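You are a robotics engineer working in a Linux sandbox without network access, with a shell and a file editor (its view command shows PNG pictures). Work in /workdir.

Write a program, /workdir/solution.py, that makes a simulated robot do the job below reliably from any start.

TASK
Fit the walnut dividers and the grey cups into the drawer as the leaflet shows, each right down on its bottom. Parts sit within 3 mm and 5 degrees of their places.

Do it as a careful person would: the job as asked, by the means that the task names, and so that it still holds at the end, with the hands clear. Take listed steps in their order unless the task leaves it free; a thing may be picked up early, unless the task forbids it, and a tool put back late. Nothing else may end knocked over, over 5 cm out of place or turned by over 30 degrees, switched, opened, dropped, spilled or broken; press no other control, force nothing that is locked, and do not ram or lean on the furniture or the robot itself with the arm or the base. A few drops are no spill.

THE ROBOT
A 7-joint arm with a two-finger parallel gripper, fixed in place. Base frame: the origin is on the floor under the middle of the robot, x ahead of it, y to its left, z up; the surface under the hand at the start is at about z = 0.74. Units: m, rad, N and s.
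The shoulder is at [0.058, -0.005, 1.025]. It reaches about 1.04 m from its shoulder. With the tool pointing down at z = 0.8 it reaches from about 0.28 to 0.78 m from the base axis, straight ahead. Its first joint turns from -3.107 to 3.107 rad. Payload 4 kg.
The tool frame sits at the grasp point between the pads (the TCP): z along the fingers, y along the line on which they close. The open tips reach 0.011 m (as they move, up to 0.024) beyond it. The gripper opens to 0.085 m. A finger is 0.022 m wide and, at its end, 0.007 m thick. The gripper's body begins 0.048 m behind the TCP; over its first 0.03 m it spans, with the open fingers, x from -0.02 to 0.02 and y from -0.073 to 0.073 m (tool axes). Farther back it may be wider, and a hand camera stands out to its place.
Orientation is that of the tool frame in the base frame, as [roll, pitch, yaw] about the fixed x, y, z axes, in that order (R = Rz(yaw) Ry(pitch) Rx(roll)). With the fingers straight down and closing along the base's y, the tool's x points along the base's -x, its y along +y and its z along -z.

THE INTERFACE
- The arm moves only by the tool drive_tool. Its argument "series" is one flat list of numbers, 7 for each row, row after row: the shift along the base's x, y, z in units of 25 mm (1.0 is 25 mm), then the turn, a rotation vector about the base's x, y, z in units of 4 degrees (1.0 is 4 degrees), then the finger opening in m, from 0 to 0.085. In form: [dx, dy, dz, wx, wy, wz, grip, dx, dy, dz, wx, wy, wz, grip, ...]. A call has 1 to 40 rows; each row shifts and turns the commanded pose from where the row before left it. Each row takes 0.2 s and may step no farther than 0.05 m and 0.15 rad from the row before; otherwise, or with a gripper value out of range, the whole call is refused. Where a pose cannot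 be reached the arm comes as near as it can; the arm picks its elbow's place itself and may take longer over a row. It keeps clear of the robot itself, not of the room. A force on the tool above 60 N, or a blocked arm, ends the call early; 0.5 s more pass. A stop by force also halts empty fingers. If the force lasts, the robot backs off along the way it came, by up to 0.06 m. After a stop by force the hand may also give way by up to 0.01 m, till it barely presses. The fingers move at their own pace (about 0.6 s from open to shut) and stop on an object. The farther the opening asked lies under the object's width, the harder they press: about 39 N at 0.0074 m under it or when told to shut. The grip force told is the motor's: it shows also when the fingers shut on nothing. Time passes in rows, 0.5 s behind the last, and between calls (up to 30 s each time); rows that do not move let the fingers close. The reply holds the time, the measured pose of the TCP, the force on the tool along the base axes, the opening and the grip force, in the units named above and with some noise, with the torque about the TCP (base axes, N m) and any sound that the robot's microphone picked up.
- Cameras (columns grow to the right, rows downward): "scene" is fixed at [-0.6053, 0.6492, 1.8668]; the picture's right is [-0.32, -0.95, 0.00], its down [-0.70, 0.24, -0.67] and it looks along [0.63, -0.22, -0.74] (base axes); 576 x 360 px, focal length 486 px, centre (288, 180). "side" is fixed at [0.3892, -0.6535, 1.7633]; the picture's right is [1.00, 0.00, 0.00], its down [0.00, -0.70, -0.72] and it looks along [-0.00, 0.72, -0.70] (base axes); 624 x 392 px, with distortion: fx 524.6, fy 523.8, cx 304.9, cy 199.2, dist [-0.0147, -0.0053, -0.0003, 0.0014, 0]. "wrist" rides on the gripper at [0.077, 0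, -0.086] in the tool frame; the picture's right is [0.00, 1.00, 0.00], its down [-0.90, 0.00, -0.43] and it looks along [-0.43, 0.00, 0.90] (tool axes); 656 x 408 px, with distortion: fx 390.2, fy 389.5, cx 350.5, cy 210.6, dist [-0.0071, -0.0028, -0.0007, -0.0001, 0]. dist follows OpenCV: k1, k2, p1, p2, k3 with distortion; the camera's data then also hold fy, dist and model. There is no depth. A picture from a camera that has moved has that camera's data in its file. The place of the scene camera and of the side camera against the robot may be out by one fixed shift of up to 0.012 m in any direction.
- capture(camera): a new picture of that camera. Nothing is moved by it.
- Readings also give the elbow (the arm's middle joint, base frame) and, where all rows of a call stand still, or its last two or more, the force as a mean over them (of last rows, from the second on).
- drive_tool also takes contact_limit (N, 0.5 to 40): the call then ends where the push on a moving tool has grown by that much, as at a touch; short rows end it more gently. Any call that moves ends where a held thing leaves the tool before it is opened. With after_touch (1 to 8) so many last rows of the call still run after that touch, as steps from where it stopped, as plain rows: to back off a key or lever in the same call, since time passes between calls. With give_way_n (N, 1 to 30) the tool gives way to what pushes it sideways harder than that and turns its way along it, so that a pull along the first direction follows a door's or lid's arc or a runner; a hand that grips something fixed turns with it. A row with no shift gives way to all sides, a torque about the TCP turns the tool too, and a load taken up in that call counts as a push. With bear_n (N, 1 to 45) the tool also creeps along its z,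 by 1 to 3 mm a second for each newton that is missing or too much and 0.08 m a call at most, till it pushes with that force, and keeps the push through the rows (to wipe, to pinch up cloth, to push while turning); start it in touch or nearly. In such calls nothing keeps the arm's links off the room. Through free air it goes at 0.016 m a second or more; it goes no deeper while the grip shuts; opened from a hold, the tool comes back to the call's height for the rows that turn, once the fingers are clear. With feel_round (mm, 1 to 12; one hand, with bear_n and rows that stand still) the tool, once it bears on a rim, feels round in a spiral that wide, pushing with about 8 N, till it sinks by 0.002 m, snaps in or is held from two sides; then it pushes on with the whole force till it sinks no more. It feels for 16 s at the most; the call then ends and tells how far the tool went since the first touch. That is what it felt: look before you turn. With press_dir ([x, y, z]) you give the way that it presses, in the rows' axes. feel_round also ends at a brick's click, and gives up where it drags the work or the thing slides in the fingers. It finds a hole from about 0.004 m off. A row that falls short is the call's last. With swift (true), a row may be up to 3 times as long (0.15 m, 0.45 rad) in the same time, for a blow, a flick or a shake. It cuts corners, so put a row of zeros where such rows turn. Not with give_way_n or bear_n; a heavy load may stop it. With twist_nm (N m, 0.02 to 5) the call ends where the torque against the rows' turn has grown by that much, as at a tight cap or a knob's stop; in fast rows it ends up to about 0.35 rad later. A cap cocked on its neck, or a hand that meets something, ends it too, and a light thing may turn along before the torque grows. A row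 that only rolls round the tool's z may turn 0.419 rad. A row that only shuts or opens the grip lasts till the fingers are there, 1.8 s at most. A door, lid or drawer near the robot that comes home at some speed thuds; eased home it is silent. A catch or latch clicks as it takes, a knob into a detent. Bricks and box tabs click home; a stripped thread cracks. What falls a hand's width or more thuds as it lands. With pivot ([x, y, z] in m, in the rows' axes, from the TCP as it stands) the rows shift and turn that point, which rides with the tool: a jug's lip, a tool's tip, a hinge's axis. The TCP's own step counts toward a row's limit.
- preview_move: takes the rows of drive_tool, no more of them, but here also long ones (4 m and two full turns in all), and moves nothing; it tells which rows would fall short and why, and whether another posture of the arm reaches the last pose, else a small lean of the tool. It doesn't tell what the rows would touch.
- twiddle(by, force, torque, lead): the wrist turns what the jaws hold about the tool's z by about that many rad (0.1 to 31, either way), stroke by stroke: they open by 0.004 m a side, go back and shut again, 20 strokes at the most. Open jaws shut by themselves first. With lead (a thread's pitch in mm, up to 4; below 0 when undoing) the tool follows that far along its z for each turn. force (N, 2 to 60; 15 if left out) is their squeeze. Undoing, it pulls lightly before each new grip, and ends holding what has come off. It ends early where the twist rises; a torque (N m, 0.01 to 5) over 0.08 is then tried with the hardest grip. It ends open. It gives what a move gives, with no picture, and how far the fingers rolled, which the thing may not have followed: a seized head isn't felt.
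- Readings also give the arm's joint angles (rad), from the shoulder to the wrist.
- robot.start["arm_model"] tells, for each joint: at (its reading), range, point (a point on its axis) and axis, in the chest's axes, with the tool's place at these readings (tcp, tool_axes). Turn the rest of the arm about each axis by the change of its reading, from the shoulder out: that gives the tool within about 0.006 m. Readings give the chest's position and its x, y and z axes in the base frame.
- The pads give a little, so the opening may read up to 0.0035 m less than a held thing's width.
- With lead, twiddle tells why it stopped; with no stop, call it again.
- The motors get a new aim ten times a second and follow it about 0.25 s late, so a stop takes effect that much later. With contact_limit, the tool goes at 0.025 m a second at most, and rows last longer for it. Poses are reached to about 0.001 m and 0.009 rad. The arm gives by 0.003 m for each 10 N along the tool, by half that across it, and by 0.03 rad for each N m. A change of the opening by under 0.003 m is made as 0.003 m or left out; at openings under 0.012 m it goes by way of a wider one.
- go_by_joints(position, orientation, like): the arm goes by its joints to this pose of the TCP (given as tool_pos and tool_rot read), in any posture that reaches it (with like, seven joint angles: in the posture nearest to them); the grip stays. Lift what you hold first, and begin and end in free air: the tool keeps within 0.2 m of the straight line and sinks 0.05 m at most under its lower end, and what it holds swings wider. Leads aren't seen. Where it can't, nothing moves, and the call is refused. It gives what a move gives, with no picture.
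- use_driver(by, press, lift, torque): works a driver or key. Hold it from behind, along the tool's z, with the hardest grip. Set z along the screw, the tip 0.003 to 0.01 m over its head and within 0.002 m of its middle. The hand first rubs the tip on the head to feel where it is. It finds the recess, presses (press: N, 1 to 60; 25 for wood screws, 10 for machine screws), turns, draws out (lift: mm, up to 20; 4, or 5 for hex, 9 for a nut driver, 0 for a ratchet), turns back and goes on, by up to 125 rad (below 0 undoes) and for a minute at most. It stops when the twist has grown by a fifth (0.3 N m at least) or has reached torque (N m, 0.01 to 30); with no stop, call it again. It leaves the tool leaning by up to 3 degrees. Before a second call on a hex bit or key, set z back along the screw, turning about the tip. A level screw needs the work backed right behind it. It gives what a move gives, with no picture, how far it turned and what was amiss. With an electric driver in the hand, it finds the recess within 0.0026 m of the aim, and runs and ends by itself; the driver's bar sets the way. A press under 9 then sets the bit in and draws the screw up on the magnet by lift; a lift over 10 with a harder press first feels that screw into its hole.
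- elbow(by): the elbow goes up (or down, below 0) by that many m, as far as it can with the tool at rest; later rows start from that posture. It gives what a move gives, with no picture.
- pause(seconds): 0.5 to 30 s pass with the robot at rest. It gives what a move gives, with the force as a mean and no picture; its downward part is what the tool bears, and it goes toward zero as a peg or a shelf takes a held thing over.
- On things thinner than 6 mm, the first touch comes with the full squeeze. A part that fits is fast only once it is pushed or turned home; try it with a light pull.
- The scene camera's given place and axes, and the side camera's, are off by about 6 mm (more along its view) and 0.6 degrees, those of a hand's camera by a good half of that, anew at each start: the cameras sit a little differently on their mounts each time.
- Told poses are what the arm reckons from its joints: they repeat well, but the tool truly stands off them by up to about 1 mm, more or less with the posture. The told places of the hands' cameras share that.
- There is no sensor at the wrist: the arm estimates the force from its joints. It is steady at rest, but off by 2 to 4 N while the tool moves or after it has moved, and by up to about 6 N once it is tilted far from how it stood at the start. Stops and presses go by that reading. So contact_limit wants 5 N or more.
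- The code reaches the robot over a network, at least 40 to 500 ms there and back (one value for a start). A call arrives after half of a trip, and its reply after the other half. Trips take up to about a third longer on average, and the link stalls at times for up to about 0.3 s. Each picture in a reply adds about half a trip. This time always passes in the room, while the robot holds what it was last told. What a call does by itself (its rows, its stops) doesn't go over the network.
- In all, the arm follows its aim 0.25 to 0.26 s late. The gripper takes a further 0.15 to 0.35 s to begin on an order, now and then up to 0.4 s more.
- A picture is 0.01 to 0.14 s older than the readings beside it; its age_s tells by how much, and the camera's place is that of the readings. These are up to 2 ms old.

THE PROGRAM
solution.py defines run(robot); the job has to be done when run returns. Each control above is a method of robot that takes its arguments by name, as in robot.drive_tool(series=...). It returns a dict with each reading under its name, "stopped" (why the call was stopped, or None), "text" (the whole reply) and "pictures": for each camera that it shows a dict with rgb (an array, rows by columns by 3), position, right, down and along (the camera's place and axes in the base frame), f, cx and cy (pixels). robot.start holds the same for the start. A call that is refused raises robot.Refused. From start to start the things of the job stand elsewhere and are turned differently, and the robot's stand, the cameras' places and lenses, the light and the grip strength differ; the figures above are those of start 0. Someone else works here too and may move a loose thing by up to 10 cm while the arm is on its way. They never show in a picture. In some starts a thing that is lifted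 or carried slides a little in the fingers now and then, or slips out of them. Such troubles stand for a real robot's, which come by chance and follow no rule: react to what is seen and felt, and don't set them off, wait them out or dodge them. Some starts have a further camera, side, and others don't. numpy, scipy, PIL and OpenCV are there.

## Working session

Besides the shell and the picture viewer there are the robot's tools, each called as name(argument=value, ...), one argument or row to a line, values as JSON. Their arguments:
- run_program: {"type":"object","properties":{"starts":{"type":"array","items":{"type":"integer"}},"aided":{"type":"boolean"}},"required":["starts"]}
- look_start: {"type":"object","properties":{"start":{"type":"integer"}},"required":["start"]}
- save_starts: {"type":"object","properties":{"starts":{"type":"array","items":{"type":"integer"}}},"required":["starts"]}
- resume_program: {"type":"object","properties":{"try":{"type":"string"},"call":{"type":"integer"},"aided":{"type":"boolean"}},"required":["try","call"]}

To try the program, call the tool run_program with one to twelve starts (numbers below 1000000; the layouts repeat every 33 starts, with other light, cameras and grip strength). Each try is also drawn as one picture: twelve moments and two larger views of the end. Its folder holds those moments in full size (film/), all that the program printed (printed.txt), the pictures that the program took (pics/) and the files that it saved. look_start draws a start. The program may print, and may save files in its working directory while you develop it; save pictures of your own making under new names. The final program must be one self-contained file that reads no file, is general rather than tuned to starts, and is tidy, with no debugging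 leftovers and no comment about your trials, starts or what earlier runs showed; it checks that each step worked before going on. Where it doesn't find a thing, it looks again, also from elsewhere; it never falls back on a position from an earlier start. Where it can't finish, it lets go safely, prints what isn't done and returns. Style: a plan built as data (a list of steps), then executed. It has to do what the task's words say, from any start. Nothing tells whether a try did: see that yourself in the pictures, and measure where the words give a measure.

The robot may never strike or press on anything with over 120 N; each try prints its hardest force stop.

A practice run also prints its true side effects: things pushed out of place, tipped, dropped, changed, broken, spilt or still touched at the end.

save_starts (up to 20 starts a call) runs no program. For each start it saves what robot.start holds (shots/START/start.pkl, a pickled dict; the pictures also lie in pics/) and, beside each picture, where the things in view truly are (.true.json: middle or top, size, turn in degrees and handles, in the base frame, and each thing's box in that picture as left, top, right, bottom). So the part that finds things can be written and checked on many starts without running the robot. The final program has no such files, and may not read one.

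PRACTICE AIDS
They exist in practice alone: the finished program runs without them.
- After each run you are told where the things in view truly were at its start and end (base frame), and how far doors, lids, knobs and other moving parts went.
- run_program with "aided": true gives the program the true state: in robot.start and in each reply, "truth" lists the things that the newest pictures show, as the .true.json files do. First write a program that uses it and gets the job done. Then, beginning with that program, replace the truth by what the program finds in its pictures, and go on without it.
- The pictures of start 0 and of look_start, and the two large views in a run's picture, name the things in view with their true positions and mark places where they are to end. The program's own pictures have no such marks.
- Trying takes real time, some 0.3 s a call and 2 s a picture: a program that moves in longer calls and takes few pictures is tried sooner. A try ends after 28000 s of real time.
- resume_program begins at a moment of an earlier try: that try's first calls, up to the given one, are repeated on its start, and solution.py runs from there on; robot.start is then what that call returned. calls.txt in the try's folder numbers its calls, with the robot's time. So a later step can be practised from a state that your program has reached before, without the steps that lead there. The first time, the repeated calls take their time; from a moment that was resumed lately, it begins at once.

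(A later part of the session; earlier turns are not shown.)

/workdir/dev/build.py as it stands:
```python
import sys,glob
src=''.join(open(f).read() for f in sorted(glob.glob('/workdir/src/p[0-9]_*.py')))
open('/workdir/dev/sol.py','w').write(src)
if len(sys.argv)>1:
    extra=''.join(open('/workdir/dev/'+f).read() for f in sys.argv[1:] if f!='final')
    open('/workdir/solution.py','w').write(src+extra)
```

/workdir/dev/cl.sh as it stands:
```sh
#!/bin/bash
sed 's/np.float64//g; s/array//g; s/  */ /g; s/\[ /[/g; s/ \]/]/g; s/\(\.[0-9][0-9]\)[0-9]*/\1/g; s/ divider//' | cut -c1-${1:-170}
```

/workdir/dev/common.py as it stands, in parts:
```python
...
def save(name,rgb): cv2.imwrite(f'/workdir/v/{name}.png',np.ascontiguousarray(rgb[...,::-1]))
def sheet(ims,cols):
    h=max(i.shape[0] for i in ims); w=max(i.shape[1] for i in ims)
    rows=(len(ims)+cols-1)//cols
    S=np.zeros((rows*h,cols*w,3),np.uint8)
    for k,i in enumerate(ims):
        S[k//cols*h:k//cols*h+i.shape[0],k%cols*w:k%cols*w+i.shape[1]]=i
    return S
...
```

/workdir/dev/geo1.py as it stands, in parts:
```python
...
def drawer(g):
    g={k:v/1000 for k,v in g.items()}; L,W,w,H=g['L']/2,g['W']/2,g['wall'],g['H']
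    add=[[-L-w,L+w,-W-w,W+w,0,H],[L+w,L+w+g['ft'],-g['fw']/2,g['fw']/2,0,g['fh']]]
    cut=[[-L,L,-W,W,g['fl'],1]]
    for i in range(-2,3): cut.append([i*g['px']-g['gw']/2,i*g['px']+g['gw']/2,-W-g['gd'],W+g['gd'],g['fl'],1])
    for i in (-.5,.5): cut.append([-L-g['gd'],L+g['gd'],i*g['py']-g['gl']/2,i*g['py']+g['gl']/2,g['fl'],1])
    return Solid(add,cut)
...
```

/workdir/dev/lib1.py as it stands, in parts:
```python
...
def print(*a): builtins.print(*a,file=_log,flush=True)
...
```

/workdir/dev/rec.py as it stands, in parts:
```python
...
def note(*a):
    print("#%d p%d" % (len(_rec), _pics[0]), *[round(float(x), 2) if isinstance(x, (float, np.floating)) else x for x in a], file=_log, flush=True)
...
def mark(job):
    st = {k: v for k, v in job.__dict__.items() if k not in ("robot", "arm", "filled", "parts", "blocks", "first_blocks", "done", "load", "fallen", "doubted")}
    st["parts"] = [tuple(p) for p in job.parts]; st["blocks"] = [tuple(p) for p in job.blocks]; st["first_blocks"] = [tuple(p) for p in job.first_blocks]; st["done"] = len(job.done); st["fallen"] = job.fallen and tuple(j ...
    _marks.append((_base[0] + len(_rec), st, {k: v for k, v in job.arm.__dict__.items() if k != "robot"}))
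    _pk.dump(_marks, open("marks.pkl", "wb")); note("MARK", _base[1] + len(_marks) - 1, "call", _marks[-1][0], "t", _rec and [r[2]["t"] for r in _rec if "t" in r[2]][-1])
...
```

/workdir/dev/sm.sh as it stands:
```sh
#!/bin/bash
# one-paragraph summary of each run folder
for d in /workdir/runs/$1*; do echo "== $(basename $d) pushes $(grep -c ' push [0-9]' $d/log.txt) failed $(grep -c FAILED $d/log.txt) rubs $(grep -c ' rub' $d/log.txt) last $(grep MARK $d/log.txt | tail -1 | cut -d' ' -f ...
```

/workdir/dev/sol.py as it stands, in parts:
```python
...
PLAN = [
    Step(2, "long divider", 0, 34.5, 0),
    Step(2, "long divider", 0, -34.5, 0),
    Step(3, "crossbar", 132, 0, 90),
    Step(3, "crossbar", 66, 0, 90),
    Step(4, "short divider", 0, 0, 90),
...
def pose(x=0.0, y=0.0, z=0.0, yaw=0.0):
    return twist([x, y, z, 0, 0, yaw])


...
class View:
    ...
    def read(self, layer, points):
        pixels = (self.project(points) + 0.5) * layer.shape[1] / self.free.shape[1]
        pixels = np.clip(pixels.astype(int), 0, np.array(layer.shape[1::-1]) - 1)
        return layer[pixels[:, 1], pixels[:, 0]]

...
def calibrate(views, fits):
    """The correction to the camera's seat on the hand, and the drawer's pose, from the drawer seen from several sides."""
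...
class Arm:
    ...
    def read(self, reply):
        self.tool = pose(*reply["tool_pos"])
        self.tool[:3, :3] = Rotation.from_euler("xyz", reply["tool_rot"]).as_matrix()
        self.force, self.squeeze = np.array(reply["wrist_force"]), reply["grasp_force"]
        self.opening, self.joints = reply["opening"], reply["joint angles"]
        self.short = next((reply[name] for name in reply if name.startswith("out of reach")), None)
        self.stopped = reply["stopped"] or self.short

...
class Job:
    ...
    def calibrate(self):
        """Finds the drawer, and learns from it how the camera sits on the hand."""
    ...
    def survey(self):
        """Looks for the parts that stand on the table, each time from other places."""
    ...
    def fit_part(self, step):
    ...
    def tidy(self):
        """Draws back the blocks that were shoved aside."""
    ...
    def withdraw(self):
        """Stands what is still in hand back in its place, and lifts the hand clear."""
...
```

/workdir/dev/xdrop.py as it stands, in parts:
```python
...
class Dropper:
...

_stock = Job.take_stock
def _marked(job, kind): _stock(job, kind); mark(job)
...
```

run_program(
  starts=[124,125],
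)

```text
start 124: the program ran to its end; ended at 855 s after 458 calls; force stops 0; side effects: none; picture: runs/034_start124/film.png
truly, at the start (base frame, m): long divider middle [0.596, 0.112, 0.77], turned -88.0 degrees; long divider middle [0.636, 0.113, 0.77], turned -88.0 degrees; notched crossbar middle [0.519, 0.491, 0.77], turned -84.0 degrees; notched crossbar middle [0.523, 0.449, 0.77], turned -84.0 degrees; short divider middle [0.379, -0.092, 0.77], turned -124.0 degrees; short divider middle [0.354, -0.129, 0.77], turned -124.0 degrees; short divider middle [0.329, -0.167, 0.77], turned -124.0 degrees; short divider middle [0.515, -0.146, 0.77], turned -108.0 degrees; short divider middle [0.502, -0.189, 0.77], turned -108.0 degrees; short divider middle [0.488, -0.232, 0.77], turned -108.0 degrees; square cup middle [0.312, 0.485, 0.769], turned 42.0 degrees; square cup middle [0.366, 0.603, 0.769], turned 163.0 degrees; square cup middle [0.552, 0.596, 0.769], turned -81.0 degrees; grooved drawer middle [0.415, 0.195, 0.786], turned -90.0 degrees; narrow slotted block middle [0.521, 0.47, 0.751], turned -84.0 degrees; long slotted block middle [0.616, 0.112, 0.751], turned 2.0 degrees
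truly, at the end (base frame, m): long divider middle [0.45, 0.205, 0.771], turned -90.0 degrees; long divider middle [0.381, 0.205, 0.771], turned -90.0 degrees; notched crossbar middle [0.416, 0.139, 0.771], turned -90.0 degrees; notched crossbar middle [0.416, 0.073, 0.771], turned -90.0 degrees; short divider middle [0.347, 0.271, 0.771], turned -90.0 degrees; short divider middle [0.415, 0.337, 0.771], turned -90.0 degrees; short divider middle [0.416, 0.205, 0.771], turned -90.0 degrees; short divider middle [0.484, 0.205, 0.771], turned -90.0 degrees; short divider middle [0.484, 0.271, 0.771], turned -90.0 degrees; short divider middle [0.484, 0.337, 0.771], turned -90.0 degrees; square cup middle [0.346, 0.105, 0.778], turned 0.0 degrees; square cup middle [0.484, 0.104, 0.778], turned 90.0 degrees; square cup middle [0.415, 0.04, 0.778], turned 0.0 degrees; grooved drawer middle [0.415, 0.195, 0.786], turned -90.0 degrees; wide slotted block middle [0.354, -0.129, 0.751], turned -124.0 degrees; long slotted block middle [0.614, 0.112, 0.751], turned 2.0 degrees

start 125: the program ran to its end; ended at 646 s after 316 calls; force stops 0; side effects: none; picture: runs/034_start125/film.png
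truly, at the start (base frame, m): long divider middle [0.581, 0.078, 0.77], turned -95.0 degrees; long divider middle [0.621, 0.075, 0.77], turned -95.0 degrees; notched crossbar middle [0.429, 0.353, 0.77], turned -89.0 degrees; notched crossbar middle [0.43, 0.311, 0.77], turned -89.0 degrees; short divider middle [0.295, -0.271, 0.77], turned -67.0 degrees; short divider middle [0.313, -0.312, 0.77], turned -67.0 degrees; short divider middle [0.33, -0.354, 0.77], turned -67.0 degrees; short divider middle [0.578, -0.228, 0.77], turned -93.0 degrees; short divider middle [0.576, -0.273, 0.77], turned -93.0 degrees; short divider middle [0.574, -0.318, 0.77], turned -93.0 degrees; square cup middle [0.479, 0.436, 0.769], turned -7.0 degrees; square cup middle [0.575, 0.571, 0.769], turned 164.0 degrees; square cup middle [0.605, 0.375, 0.769], turned -143.0 degrees; wide slotted block middle [0.576, -0.273, 0.751], turned -93.0 degrees; wide slotted block middle [0.313, -0.312, 0.751], turned -67.0 degrees; grooved drawer middle [0.415, 0.045, 0.786], turned -90.0 degrees
truly, at the end (base frame, m): long divider middle [0.449, 0.054, 0.771], turned -90.0 degrees; long divider middle [0.38, 0.055, 0.771], turned -90.0 degrees; notched crossbar middle [0.414, -0.011, 0.771], turned -90.0 degrees; notched crossbar middle [0.415, -0.077, 0.771], turned -90.0 degrees; short divider middle [0.415, 0.055, 0.771], turned -90.0 degrees; short divider middle [0.415, 0.186, 0.771], turned -90.0 degrees; short divider middle [0.483, 0.055, 0.771], turned -89.0 degrees; short divider middle [0.346, 0.121, 0.771], turned -90.0 degrees; short divider middle [0.484, 0.121, 0.771], turned -89.0 degrees; short divider middle [0.484, 0.187, 0.771], turned -90.0 degrees; square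 cup middle [0.484, -0.045, 0.778], turned -89.0 degrees; square cup middle [0.414, -0.109, 0.778], turned 0.0 degrees; square cup middle [0.346, -0.044, 0.778], turned -179.0 degrees; grooved drawer middle [0.415, 0.045, 0.786], turned -90.0 degrees; wide slotted block middle [0.312, -0.313, 0.751], turned -64.0 degrees; wide slotted block middle [0.576, -0.274, 0.751], turned -92.0 degrees
```

```bash
cd /workdir/runs/034_start124; ls; ls film | head -20; cat printed.txt; wc -l calls.txt; sed -n 1,5p calls.txt | cut -c1-200; cut -c1-200 calls.txt | grep -n -i -e left -e slip -e thud | head
```

```text
calls.txt
film
film.png
pics
printed.txt
solution.py
00_0s.png
01_38s.png
02_62s.png
03_106s.png
04_135s.png
05_206s.png
06_258s.png
07_360s.png
08_455s.png
09_626s.png
10_738s.png
11_855s.png
458 calls.txt
1 0.1 s capture
2 2.6 s drive_tool
3 4.1 s go_by_joints
4 10.0 s drive_tool
5 10.2 s capture
```

View /workdir/runs/034_start124/film.png

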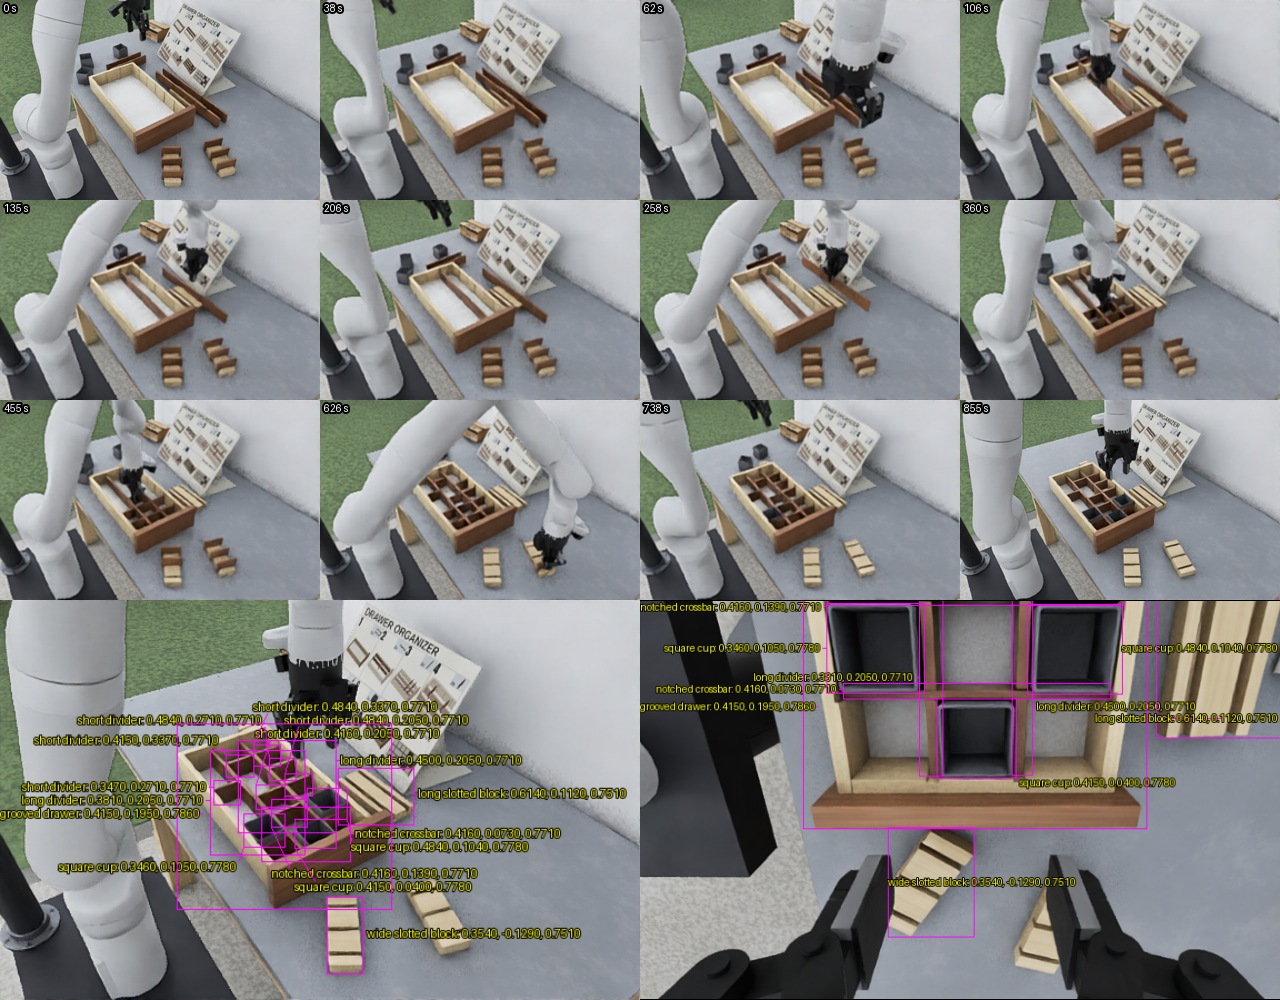

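```bash
cd /workdir/dev; python3 build.py rec.py; awk '$2>120 && $2<200' ../runs/034_start124/calls.txt | awk '{printf "%s:%s:%s ", $1,$2,substr($4,1,3)}'; echo; ls ../runs/034_start124/pics | sed -n 40,70p | tr '\n' ' '
```

```text
64:120.3:dri 65:121.5:dri 66:124.2:dri 67:124.4:cap 68:126.5:dri 69:126.6:cap 70:129.6:dri 71:131.8:dri 72:133.2:dri 73:135.4:dri 74:136.8:dri 75:138.1:dri 76:141.8:dri 77:141.9:cap 78:145.0:dri 79:147.0:go_ 80:149.7:dri 81:149.8:cap 82:151.9:dri 83:152.0:cap 84:154.5:dri 85:154.7:cap 86:156.6:dri 87:156.7:cap 88:159.2:dri 89:159.4:cap 90:162.1:dri 91:162.2:cap 92:164.8:dri 93:164.9:cap 94:167.4:dri 95:167.5:cap 96:169.9:dri 97:170.0:cap 98:181.8:dri 99:181.9:cap 100:183.4:dri 101:185.6:go_ 102:187.6:dri 103:187.7:cap 104:190.8:dri 105:193.0:dri 106:194.4:dri 107:196.5:dri 108:197.9:dri 109:199.1:dri 
056_wrist.png 064_wrist.json 064_wrist.png 074_wrist.json 074_wrist.png 084_wrist.json 084_wrist.png 086_wrist.json 086_wrist.png 096_wrist.json 096_wrist.png 101_wrist.json 101_wrist.png 103_wrist.json 103_wrist.png 106_wrist.json 106_wrist.png 108_wrist.json 108_wrist.png 110_wrist.json 110_wrist.png 112_wrist.json 112_wrist.png 115_wrist.json 115_wrist.png 117_wrist.json 117_wrist.png 119_wrist.json 119_wrist.png 122_wrist.json 122_wrist.png 
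```

run_program(
  starts=[124],
)

```text
start 124: the program ran to its end; ended at 646 s after 342 calls; force stops 0; side effects: none; picture: runs/035_start124/film.png
truly, at the start (base frame, m): long divider middle [0.596, 0.112, 0.77], turned -88.0 degrees; long divider middle [0.636, 0.113, 0.77], turned -88.0 degrees; notched crossbar middle [0.519, 0.491, 0.77], turned -84.0 degrees; notched crossbar middle [0.523, 0.449, 0.77], turned -84.0 degrees; short divider middle [0.379, -0.092, 0.77], turned -124.0 degrees; short divider middle [0.354, -0.129, 0.77], turned -124.0 degrees; short divider middle [0.329, -0.167, 0.77], turned -124.0 degrees; short divider middle [0.515, -0.146, 0.77], turned -108.0 degrees; short divider middle [0.502, -0.189, 0.77], turned -108.0 degrees; short divider middle [0.488, -0.232, 0.77], turned -108.0 degrees; square cup middle [0.312, 0.485, 0.769], turned 42.0 degrees; square cup middle [0.366, 0.603, 0.769], turned 163.0 degrees; square cup middle [0.552, 0.596, 0.769], turned -81.0 degrees; grooved drawer middle [0.415, 0.195, 0.786], turned -90.0 degrees; narrow slotted block middle [0.521, 0.47, 0.751], turned -84.0 degrees; long slotted block middle [0.616, 0.112, 0.751], turned 2.0 degrees
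truly, at the end (base frame, m): long divider middle [0.449, 0.205, 0.771], turned -90.0 degrees; long divider middle [0.38, 0.205, 0.771], turned -90.0 degrees; notched crossbar middle [0.415, 0.139, 0.771], turned -90.0 degrees; notched crossbar middle [0.415, 0.073, 0.771], turned -90.0 degrees; short divider middle [0.346, 0.271, 0.771], turned -90.0 degrees; short divider middle [0.415, 0.337, 0.771], turned -90.0 degrees; short divider middle [0.415, 0.205, 0.771], turned -90.0 degrees; short divider middle [0.484, 0.205, 0.771], turned -90.0 degrees; short divider middle [0.484, 0.271, 0.771], turned -90.0 degrees; short divider middle [0.484, 0.337, 0.771], turned -90.0 degrees; square cup middle [0.346, 0.107, 0.778], turned 0.0 degrees; square cup middle [0.484, 0.106, 0.778], turned 89.0 degrees; square cup middle [0.416, 0.039, 0.778], turned 0.0 degrees; grooved drawer middle [0.415, 0.195, 0.786], turned -90.0 degrees; wide slotted block middle [0.354, -0.13, 0.751], turned -124.0 degrees; long slotted block middle [0.615, 0.112, 0.751], turned 2.0 degrees
```

```bash
cd /workdir/dev; ./sm.sh 035; grep -n "PICK long" -A6 ../runs/035_start124/log.txt | ./cl.sh 200; python3 - <<'EOF'
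import cv2,numpy as np,glob
from common import *
fs=sorted(glob.glob('/workdir/runs/034_start124/pics/*wrist.png'))
print([f.split('/')[-1][:3] for f in fs][14:45])
EOF
```

```text
== 035_start124 pushes 22 failed 0 rubs 0 last MARK 12 surveys 13 4 
#60 p19 !! drive_tool stopped in row 4: the held thing left the tool []
#233 p52 !! drive_tool stopped in row 8: the held thing left the tool []
#233 p52 TROUBLE the short divider did not come up: stopped in row 8: the held thing left the tool; the commanded pos
5:#45 p17 PICK long tilt 0.28 roll 80.14 seen 0.94 434 [-0.59 0.72 0.57 0.04 0.05 -0.05] 
6-#48 p17 shut 8.7 [0.49 0.05 0.02 -0.11 -0.03 -0.04] [-1.6 0.7 1.5] 39.7
7-#51 p18 hand 0.92 [0.78 -0.15 -1.01 0.03 0.17 0.]
8-#51 p18 drawer 0.92 [0.15 0.19 0.1 -0.08 0.02 0.03] ends [102.02 100.49] 
9-#53 p18 settle [0.14 0.71 66.76 -0.04 0.21 0.14]
10-#54 p18 settle [-0.46 -0.29 67.26 -0.04 0.21 0.14]
11-#55 p18 settle [-0.36 -0.09 66.46 -0.04 0.21 -0.21]
--
22:#69 p21 PICK long tilt 0.09 roll 80.79 seen 0.9 436 [-0.35 -0. 0.21 -0.01 0.04 -0.03] 
23-#72 p21 shut 8.7 [-0.25 -0.16 -0.13 0.16 -0.13 0.2] [-0.6 1.8 -0.3] 40.2
24-#75 p22 hand 0.95 [0.42 -0.08 -1.6 0.03 0.31 -0.02]
25-#75 p22 drawer 0.9 [-0.3 0.16 0.16 0.11 0.07 -0.07] ends [101.41 101.21] 
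26-#77 p22 settle [0.28 -0. 66.65 -0.17 -0.16 -0.03]
27-#78 p22 push 68.0 [0. 0.] True [0.49 -0.39 46.45 0.01 0.02 0.09] [-1.5 0.7 -0.1]
28-#79 p23 follow 0.95 0.02 0.95 -0.03
['048', '051', '056', '064', '074', '084', '086', '096', '101', '103', '106', '108', '110', '112', '115', '117', '119', '122', '126', '135', '140', '142', '144', '147', '149', '151', '153', '155', '158', '160', '165']
```

```bash
cd /workdir/dev; sed -n 11,21p ../runs/035_start124/log.txt | ./cl.sh 200; python3 - <<'EOF'
import cv2,numpy as np,glob
from common import *
fs=sorted(glob.glob('/workdir/runs/034_start124/pics/*wrist.png'))
print([f.split('/')[-1][:3] for f in fs][:24])
ims=[cv2.resize(cv2.imread(f)[...,::-1],None,fx=.65,fy=.65,interpolation=cv2.INTER_AREA) for f in fs[16:25]]
save('a',sheet(ims,3))
EOF
grep -n cap ../runs/034_start124/calls.txt | sed -n 15,26p | tr '\n' ' '
```

```text
#55 p18 settle [-0.36 -0.09 66.46 -0.04 0.21 -0.21]
#56 p18 settle [-0.35 -0.29 66.76 -0.04 0.21 0.2]
#57 p18 settle [-0.36 -0.09 66.26 -0.04 0.21 -0.09]
#58 p18 push 68.0 [0. 0.] True [-0.06 -0.17 46.16 -0.04 0.09 0.2] [-0.3 1.5 -0.2]
#59 p19 follow 0.9 -0.58 0.88 0.23
#59 p19 drawer 0.9 [0.01 -0.1 -0.25 0.02 0.02 -0.02] ends [52.98 56.35] 
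#60 p19 !! drive_tool stopped in row 4: the held thing left the tool []
#60 p19 sink [0. 0.] False [0.06 -0.05 33.21 -0.06 -0.51 0.22] [-1.5 0.8 1.6]
#64 p19 !! drive_tool stopped in row 25: the force on the tool changed by as much as was asked []
#64 p19 PRESS 0 True 0.6 [-1. 2. 0.9] 
#65 p19 MARK 1 call 65 t 118.9
['000', '006', '011', '013', '016', '018', '024', '026', '028', '031', '033', '038', '041', '043', '048', '051', '056', '064', '074', '084', '086', '096', '101', '103']
39:39 64.7 s capture 41:41 77.0 s capture 45:45 83.4 s capture 51:51 95.0 s capture 59:59 106.5 s capture 67:67 124.4 s capture 69:69 126.6 s capture 77:77 141.9 s capture 81:81 149.8 s capture 83:83 152.0 s capture 85:85 154.7 s capture 87:87 156.7 s capture 
```

View /workdir/v/a.png

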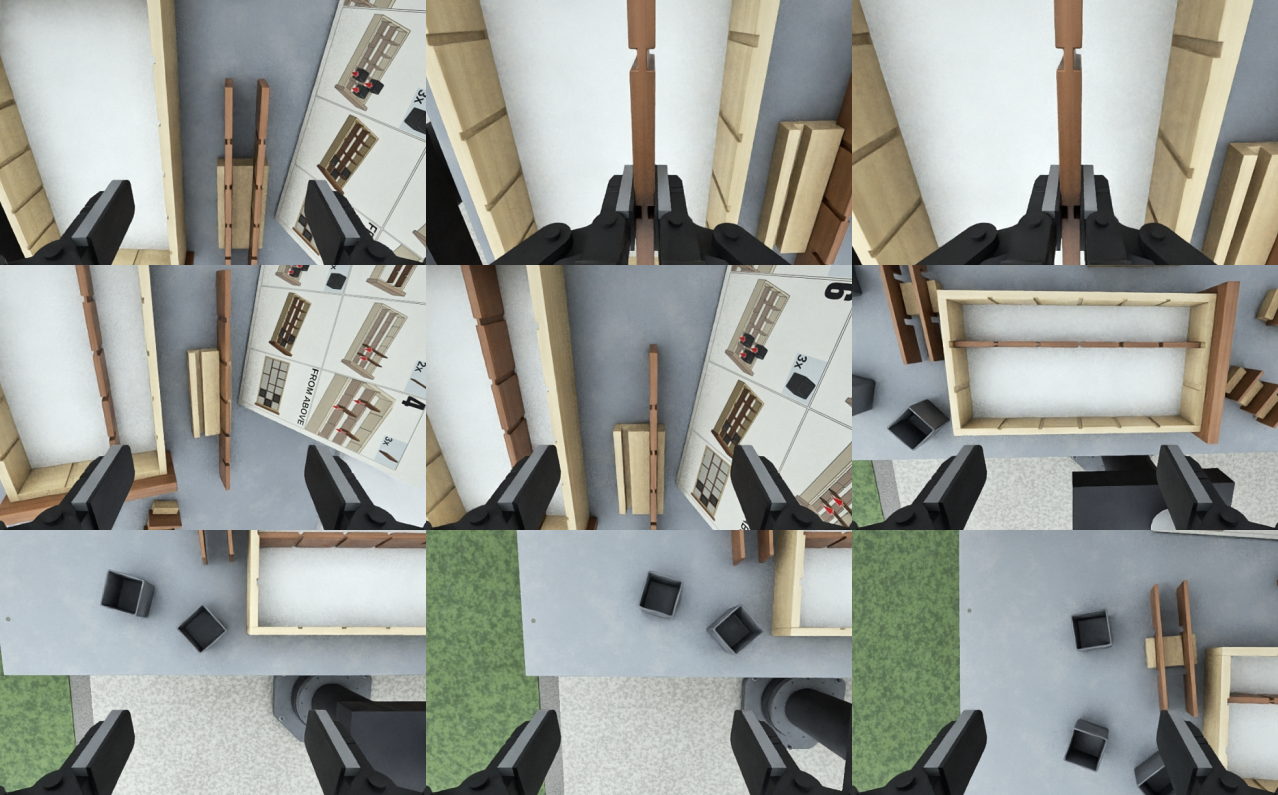

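```bash
cd /workdir/dev; python3 - <<'EOF'
s=open('xdrop.py').read()
i=s.index('_stock = Job.take_stock')
s=s[:i]+'''class Enough(Exception): pass
_stock = Job.take_stock; _stocks = [0]
def _marked(job, kind):
    _stocks[0] += 1
    if _stocks[0] > 5: raise Enough
    _stock(job, kind); mark(job)
Job.take_stock = _marked

def _run(robot):
    job = Job(robot); job.calibrate(); job.survey(); job.arm.robot = dropper = Dropper(job)
    rng = np.random.default_rng(int(robot.start["pictures"]["wrist"]["f"] * 1e3) % 9973)
    chosen = [rng.integers(0, 2), rng.integers(2, 4), rng.integers(4, 7), rng.integers(7, 10), rng.integers(10, 13)]
    lost = 0
    for n, step in enumerate(PLAN):
        if n in chosen: dropper.row, dropper.n = int(rng.integers(6, 9) if rng.random() < 0.55 else rng.integers(9, 22)), 0
        mark(job); _stocks[0] = 0
        try: job.fit_part(step)
        except (Trouble, Enough) as t:
            note("GAVE UP", step.kind); job.withdraw(); job.fallen = None; lost += 1
            if n < 2 or lost > 1: break
            job.done.append(step)
    with suppress(Trouble): job.tidy()
    job.withdraw()
'''
open('xdrop.py','w').write(s)
EOF
python3 build.py rec.py xdrop.py
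```

```text
(no output)
```

run_program(
  starts=[43,44,45,46,47,48],
  aided=true,
)

```text
start 43: the program ran to its end; ended at 1054 s after 508 calls; force stops 0; side effects: none; picture: runs/036_start43/film.png
truly, at the start (base frame, m): long divider middle [0.706, -0.015, 0.77], turned -102.0 degrees; long divider middle [0.745, -0.023, 0.77], turned -102.0 degrees; notched crossbar middle [0.629, 0.379, 0.77], turned -73.0 degrees; notched crossbar middle [0.641, 0.338, 0.77], turned -73.0 degrees; short divider middle [0.491, -0.245, 0.77], turned -102.0 degrees; short divider middle [0.481, -0.289, 0.77], turned -102.0 degrees; short divider middle [0.472, -0.333, 0.77], turned -102.0 degrees; short divider middle [0.609, -0.249, 0.77], turned -99.0 degrees; short divider middle [0.602, -0.294, 0.77], turned -99.0 degrees; short divider middle [0.595, -0.338, 0.77], turned -99.0 degrees; square cup middle [0.441, 0.479, 0.769], turned -3.0 degrees; square cup middle [0.525, 0.592, 0.769], turned 164.0 degrees; square cup middle [0.713, 0.571, 0.769], turned 169.0 degrees; grooved drawer middle [0.515, 0.045, 0.786], turned -90.0 degrees; long slotted block middle [0.726, -0.019, 0.751], turned -12.0 degrees; narrow slotted block middle [0.635, 0.358, 0.751], turned -73.0 degrees
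truly, at the end (base frame, m): long divider middle [0.549, 0.055, 0.771], turned -90.0 degrees; long divider middle [0.48, 0.055, 0.771], turned -90.0 degrees; notched crossbar middle [0.515, -0.011, 0.771], turned -90.0 degrees; notched crossbar middle [0.515, -0.077, 0.771], turned -90.0 degrees; short divider middle [0.515, 0.055, 0.771], turned -90.0 degrees; short divider middle [0.514, 0.187, 0.771], turned -90.0 degrees; short divider middle [0.446, 0.121, 0.771], turned -90.0 degrees; short divider middle [0.584, 0.055, 0.771], turned -90.0 degrees; short divider middle [0.584, 0.121, 0.771], turned -90.0 degrees; short divider middle [0.584, 0.187, 0.771], turned -90.0 degrees; square cup middle [0.447, -0.044, 0.778], turned -89.0 degrees; square cup middle [0.583, -0.045, 0.778], turned 91.0 degrees; square cup middle [0.516, -0.109, 0.778], turned 0.0 degrees; grooved drawer middle [0.515, 0.045, 0.786], turned -90.0 degrees; wide slotted block middle [0.481, -0.29, 0.751], turned -101.0 degrees; wide slotted block middle [0.601, -0.291, 0.751], turned -99.0 degrees

start 44: the program ran to its end; ended at 1035 s after 514 calls; force stops 0; side effects: none; picture: runs/036_start44/film.png
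truly, at the start (base frame, m): long divider middle [0.637, 0.126, 0.77], turned -81.0 degrees; long divider middle [0.677, 0.132, 0.77], turned -81.0 degrees; notched crossbar middle [0.56, 0.453, 0.77], turned -81.0 degrees; notched crossbar middle [0.566, 0.412, 0.77], turned -81.0 degrees; short divider middle [0.347, -0.129, 0.77], turned -93.0 degrees; short divider middle [0.345, -0.174, 0.77], turned -93.0 degrees; short divider middle [0.342, -0.219, 0.77], turned -93.0 degrees; short divider middle [0.585, -0.137, 0.77], turned -60.0 degrees; short divider middle [0.608, -0.176, 0.77], turned -60.0 degrees; short divider middle [0.63, -0.216, 0.77], turned -60.0 degrees; square cup middle [0.366, 0.564, 0.769], turned -64.0 degrees; square cup middle [0.499, 0.548, 0.769], turned -87.0 degrees; square cup middle [0.518, 0.668, 0.769], turned -158.0 degrees; grooved drawer middle [0.465, 0.145, 0.786], turned -90.0 degrees
truly, at the end (base frame, m): long divider middle [0.499, 0.155, 0.771], turned -90.0 degrees; long divider middle [0.431, 0.155, 0.771], turned -90.0 degrees; notched crossbar middle [0.465, 0.089, 0.771], turned -90.0 degrees; notched crossbar middle [0.465, 0.023, 0.771], turned -90.0 degrees; short divider middle [0.465, 0.155, 0.771], turned -90.0 degrees; short divider middle [0.465, 0.286, 0.771], turned -90.0 degrees; short divider middle [0.396, 0.221, 0.771], turned -90.0 degrees; short divider middle [0.535, 0.155, 0.771], turned -90.0 degrees; short divider middle [0.535, 0.221, 0.771], turned -90.0 degrees; short divider middle [0.534, 0.287, 0.771], turned -90.0 degrees; square cup middle [0.397, 0.056, 0.778], turned -89.0 degrees; square cup middle [0.534, 0.056, 0.778], turned 179.0 degrees; square cup middle [0.465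, -0.011, 0.778], turned 89.0 degrees; grooved drawer middle [0.465, 0.145, 0.786], turned -90.0 degrees; wide slotted block middle [0.344, -0.175, 0.751], turned -93.0 degrees; wide slotted block middle [0.608, -0.176, 0.751], turned -60.0 degrees

start 45: the program ran to its end; ended at 1001 s after 542 calls; force stops 0; side effects: none; picture: runs/036_start45/film.png
truly, at the start (base frame, m): long divider middle [0.599, 0.074, 0.77], turned -101.0 degrees; long divider middle [0.638, 0.067, 0.77], turned -101.0 degrees; notched crossbar middle [0.494, 0.34, 0.77], turned -96.0 degrees; notched crossbar middle [0.49, 0.298, 0.77], turned -96.0 degrees; short divider middle [0.416, -0.224, 0.77], turned -88.0 degrees; short divider middle [0.417, -0.269, 0.77], turned -88.0 degrees; short divider middle [0.419, -0.313, 0.77], turned -88.0 degrees; short divider middle [0.507, -0.256, 0.77], turned -56.0 degrees; short divider middle [0.532, -0.293, 0.77], turned -56.0 degrees; short divider middle [0.557, -0.33, 0.77], turned -56.0 degrees; square cup middle [0.336, 0.398, 0.769], turned -172.0 degrees; square cup middle [0.62, 0.544, 0.769], turned 0.0 degrees; square cup middle [0.457, 0.428, 0.769], turned -144.0 degrees; narrow slotted block middle [0.492, 0.319, 0.751], turned -96.0 degrees; grooved drawer middle [0.415, 0.045, 0.786], turned -90.0 degrees; long slotted block middle [0.619, 0.071, 0.751], turned -11.0 degrees
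truly, at the end (base frame, m): long divider middle [0.45, 0.055, 0.771], turned -90.0 degrees; long divider middle [0.38, 0.055, 0.771], turned -90.0 degrees; notched crossbar middle [0.415, -0.011, 0.771], turned -90.0 degrees; notched crossbar middle [0.415, -0.077, 0.771], turned -90.0 degrees; short divider middle [0.415, 0.055, 0.771], turned -90.0 degrees; short divider middle [0.415, 0.187, 0.771], turned -90.0 degrees; short divider middle [0.346, 0.121, 0.771], turned -90.0 degrees; short divider middle [0.484, 0.055, 0.771], turned -90.0 degrees; short divider middle [0.484, 0.121, 0.771], turned -90.0 degrees; short divider middle [0.484, 0.187, 0.771], turned -90.0 degrees; square cup middle [0.483, -0.044, 0.778], turned 90.0 degrees; square cup middle [0.414, -0.11, 0.778], turned -91.0 degrees; square cup middle [0.346, -0.043, 0.778], turned 180.0 degrees; grooved drawer middle [0.415, 0.045, 0.786], turned -90.0 degrees; wide slotted block middle [0.417, -0.268, 0.751], turned -88.0 degrees; wide slotted block middle [0.531, -0.292, 0.751], turned -56.0 degrees

start 46: the program ran to its end; ended at 978 s after 520 calls; force stops 0; side effects: none; picture: runs/036_start46/film.png
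truly, at the start (base frame, m): long divider middle [0.371, 0.515, 0.77], turned -45.0 degrees; long divider middle [0.399, 0.544, 0.77], turned -45.0 degrees; notched crossbar middle [0.066, 0.635, 0.77], turned -61.0 degrees; notched crossbar middle [0.086, 0.599, 0.77], turned -61.0 degrees; short divider middle [0.459, 0.121, 0.77], turned -8.0 degrees; short divider middle [0.503, 0.114, 0.77], turned -8.0 degrees; short divider middle [0.548, 0.108, 0.77], turned -8.0 degrees; short divider middle [0.588, 0.363, 0.77], turned -44.0 degrees; short divider middle [0.621, 0.332, 0.77], turned -44.0 degrees; short divider middle [0.653, 0.3, 0.77], turned -44.0 degrees; square cup middle [-0.043, 0.522, 0.769], turned 134.0 degrees; square cup middle [-0.116, 0.663, 0.769], turned -166.0 degrees; square cup middle [-0.003, 0.688, 0.769], turned 96.0 degrees; grooved drawer middle [0.261, 0.396, 0.786], turned -45.0 degrees; wide slotted block middle [0.503, 0.114, 0.751], turned -8.0 degrees; wide slotted block middle [0.621, 0.332, 0.751], turned -44.0 degrees
truly, at the end (base frame, m): long divider middle [0.279, 0.428, 0.771], turned -45.0 degrees; long divider middle [0.23, 0.379, 0.771], turned -45.0 degrees; notched crossbar middle [0.301, 0.357, 0.771], turned -45.0 degrees; notched crossbar middle [0.348, 0.31, 0.771], turned -45.0 degrees; short divider middle [0.254, 0.403, 0.771], turned -45.0 degrees; short divider middle [0.161, 0.496, 0.771], turned -45.0 degrees; short divider middle [0.303, 0.452, 0.771], turned -45.0 degrees; short divider middle [0.159, 0.401, 0.771], turned -45.0 degrees; short divider middle [0.257, 0.499, 0.771], turned -45.0 degrees; short divider middle [0.21, 0.546, 0.771], turned -45.0 degrees; square cup middle [0.276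, 0.285, 0.778], turned 45.0 degrees; square cup middle [0.373, 0.381, 0.778], turned 134.0 degrees; square cup middle [0.371, 0.287, 0.778], turned -44.0 degrees; grooved drawer middle [0.261, 0.396, 0.786], turned -45.0 degrees; wide slotted block middle [0.501, 0.114, 0.751], turned -8.0 degrees; long slotted block middle [0.384, 0.529, 0.751], turned 46.0 degrees

start 47: the program ran to its end; ended at 1231 s after 645 calls; force stops 0; side effects: none; picture: runs/036_start47/film.png
truly, at the start (base frame, m): long divider middle [0.468, 0.451, 0.77], turned -39.0 degrees; long divider middle [0.493, 0.482, 0.77], turned -39.0 degrees; notched crossbar middle [0.107, 0.609, 0.77], turned -45.0 degrees; notched crossbar middle [0.136, 0.579, 0.77], turned -45.0 degrees; short divider middle [0.492, 0.138, 0.77], turned -72.0 degrees; short divider middle [0.506, 0.095, 0.77], turned -72.0 degrees; short divider middle [0.521, 0.052, 0.77], turned -72.0 degrees; short divider middle [0.577, 0.235, 0.77], turned -51.0 degrees; short divider middle [0.605, 0.2, 0.77], turned -51.0 degrees; short divider middle [0.633, 0.165, 0.77], turned -51.0 degrees; square cup middle [0.005, 0.626, 0.769], turned 142.0 degrees; square cup middle [-0.111, 0.63, 0.769], turned -121.0 degrees; square cup middle [0.143, 0.772, 0.769], turned -177.0 degrees; grooved drawer middle [0.296, 0.361, 0.786], turned -45.0 degrees; narrow slotted block middle [0.121, 0.594, 0.751], turned -45.0 degrees
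truly, at the end (base frame, m): long divider middle [0.314, 0.392, 0.771], turned -45.0 degrees; long divider middle [0.266, 0.343, 0.771], turned -45.0 degrees; notched crossbar middle [0.336, 0.321, 0.771], turned 135.0 degrees; notched crossbar middle [0.383, 0.274, 0.771], turned -45.0 degrees; short divider middle [0.29, 0.368, 0.771], turned -45.0 degrees; short divider middle [0.197, 0.461, 0.771], turned -45.0 degrees; short divider middle [0.194, 0.366, 0.771], turned -45.0 degrees; short divider middle [0.338, 0.417, 0.771], turned -45.0 degrees; short divider middle [0.292, 0.464, 0.771], turned -45.0 degrees; short divider middle [0.245, 0.511, 0.771], turned -45.0 degrees; square cup middle [0.312, 0.25, 0.778], turned 135.0 degrees; square cup middle [0.41, 0.345, 0.778], turned 135.0 degrees; square cup middle [0.406, 0.251, 0.778], turned 45.0 degrees; grooved drawer middle [0.297, 0.361, 0.786], turned -45.0 degrees; wide slotted block middle [0.506, 0.095, 0.751], turned -72.0 degrees; wide slotted block middle [0.605, 0.201, 0.751], turned -51.0 degrees

start 48: the program ran to its end; ended at 1685 s after 756 calls; force stops 0; side effects: none; picture: runs/036_start48/film.png
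truly, at the start (base frame, m): long divider middle [0.559, -0.366, 0.77], turned -143.0 degrees; long divider middle [0.583, -0.398, 0.77], turned -143.0 degrees; notched crossbar middle [0.69, -0.07, 0.77], turned -120.0 degrees; notched crossbar middle [0.669, -0.106, 0.77], turned -120.0 degrees; short divider middle [0.178, -0.477, 0.77], turned -126.0 degrees; short divider middle [0.151, -0.514, 0.77], turned -126.0 degrees; short divider middle [0.125, -0.55, 0.77], turned -126.0 degrees; short divider middle [0.308, -0.574, 0.77], turned -111.0 degrees; short divider middle [0.292, -0.616, 0.77], turned -111.0 degrees; short divider middle [0.276, -0.658, 0.77], turned -111.0 degrees; square cup middle [0.607, 0.072, 0.769], turned 55.0 degrees; square cup middle [0.746, 0.05, 0.769], turned 20.0 degrees; square cup middle [0.921, -0.061, 0.769], turned 64.0 degrees; grooved drawer middle [0.396, -0.261, 0.786], turned -135.0 degrees; wide slotted block middle [0.151, -0.514, 0.751], turned -126.0 degrees; long slotted block middle [0.571, -0.382, 0.751], turned -53.0 degrees
truly, at the end (base frame, m): long divider middle [0.379, -0.23, 0.771], turned -135.0 degrees; long divider middle [0.427, -0.279, 0.771], turned -135.0 degrees; notched crossbar middle [0.31, -0.348, 0.771], turned -135.0 degrees; notched crossbar middle [0.356, -0.301, 0.771], turned 45.0 degrees; short divider middle [0.403, -0.254, 0.771], turned -135.0 degrees; short divider middle [0.496, -0.161, 0.771], turned -135.0 degrees; short divider middle [0.401, -0.158, 0.771], turned -135.0 degrees; short divider middle [0.452, -0.303, 0.771], turned -135.0 degrees; short divider middle [0.499, -0.257, 0.771], turned -135.0 degrees; short divider middle [0.546, -0.21, 0.771], turned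 -135.0 degrees; square cup middle [0.282, -0.276, 0.778], turned 45.0 degrees; square cup middle [0.382, -0.375, 0.778], turned -45.0 degrees; square cup middle [0.287, -0.37, 0.778], turned -46.0 degrees; grooved drawer middle [0.396, -0.261, 0.786], turned -135.0 degrees; wide slotted block middle [0.152, -0.513, 0.751], turned -126.0 degrees; wide slotted block middle [0.292, -0.615, 0.751], turned -110.0 degrees
```

```bash
cd /workdir/dev; python3 ds.py 036 520; grep -h real ../runs/036*/log.txt
```

```text
== 036_start43
    #49 m0 drop long
    #153 m4 drop crossbar L0.95(-233,117,22 e1 0/0)
    #217 m6 drop short
    #344 m12 drop short L0.77(256,131,3 e1 90/92) w64:30/61 p0=-0
    #461 m16 drop cup
== 036_start44
    #45 m0 drop long
    #144 m4 drop crossbar L0.84(-230,113,15 e2 44/44) w6:49/24 p0=-1
    #219 m6 drop short
    #346 m12 drop short L0.89(173,186,3 e0 90/90) w64:45/45 p0=-0
    #469 m16 drop cup
== 036_start45
    #41 m0 drop long
    #138 m4 drop crossbar L0.84(-221,93,19 e0 34/34) w6:37/16 p0=-0
    #215 m6 drop short
    #342 m12 drop short L0.81(236,156,3 e0 90/89) w64:30/59 p0=-0 [#423 the fingers did not close on the cup]
    #497 m17 drop cup
== 036_start46
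    #45 m0 drop long
    #142 m4 drop crossbar L0.88(-229,30,22 e1 0/0)
    #213 m6 drop short
    #342 m12 drop short L0.9(223,165,3 e0 90/94) w64:35/52 p0=-0
    #471 m16 drop cup
== 036_start47
    #47 m0 drop long
    #151 m4 drop crossbar L0.88(-227,52,12 e1 56/56) none drag(0,45) L0.8(-229,53,3 e0 90/90) none drag(-0,45) L0.85(-229,97,4 e1 90/89) w44:0/0F p0=-1 L0.85(211,40,95 e0 90/90) w6:68/0 p0=13 p1=13 p-1=13 p2=13 p-2=13 p3=13 p-3=-1
    #349 m8 drop short
    #476 m14 drop short [#556 the cup has moved in the fingers] p0=-1
    #590 m18 drop cup
== 036_start48
    #45 m0 drop long L0.74(-35,123,22 e3 147/139) none drag(-26,63) L0.91(-36,136,4 e0 90/89) none drag(-157,-0) L0.87(-193,140,4 e1 90/88) w44:0/0F p0=-1 L0.91(211,40,96 e1 90/89) w9:68/0 p0=-3 [#251 the crossbar does not stand as it seemed to] L0.9(-262,12,60 e0 162/161) none drag(-6,-11) L0.93(-263,2,26 e0 177/177) none drag(-7,-10)
    #354 m9 drop crossbar L0.91(-172,31,66 e1 83/83) w44:8/0F p0=-0 L0.84(211,40,95 e0 90/91) w6:70/0 p0=4
    #444 m11 drop short
    #571 m17 drop short L0.89(233,201,3 e0 90/91) w64:0/0F p0=-1 L0.89(211,40,94 e1 90/90) w6:68/0 p0=-0
    #707 m21 drop cup
#508 p136 real 1274.0 cpu 113.42
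#514 p136 real 1293.82 cpu 124.53
#542 p147 real 1273.58 cpu 131.6
#520 p136 real 1231.39 cpu 114.85
#645 p169 real 1515.7 cpu 177.0
#756 p226 real 2056.28 cpu 316.95
```

```bash
cd /workdir/dev; python3 - <<'EOF'
s=open('xdrop.py').read()
s=s.replace('''int(robot.start["pictures"]["wrist"]["f"] * 1e3) % 9973''','''int(abs(job.drawer[:2, 3]).sum() * 1e7) % 99991''')
s=s.replace('''        mark(job); _stocks[0] = 0
''','''        elif n in moves:
            a = rng.uniform(0, 6.28); d = rng.uniform(0.01, 0.1); shift = pose(d * np.cos(a), d * np.sin(a)); turn = pose(yaw=rng.uniform(-0.2, 0.2))
            if n == moves[0]: job.drawer = shift @ job.drawer @ turn
            else: job.parts = [p._replace(pose=shift @ p.pose @ (turn if p.kind == "cup" else np.eye(4))) if p.kind == step.kind else p for p in job.parts]
            note("TIDY MOVED", "drawer" if n == moves[0] else step.kind, round(d * 1000))
        mark(job); _stocks[0] = 0
''').replace('''    lost = 0
''','''    lost = 0; moves = list(rng.permutation([n for n in range(13) if n not in chosen])[:3])
''')
open('xdrop.py','w').write(s)
EOF
python3 build.py rec.py xdrop.py
```

```text
(no output)
```

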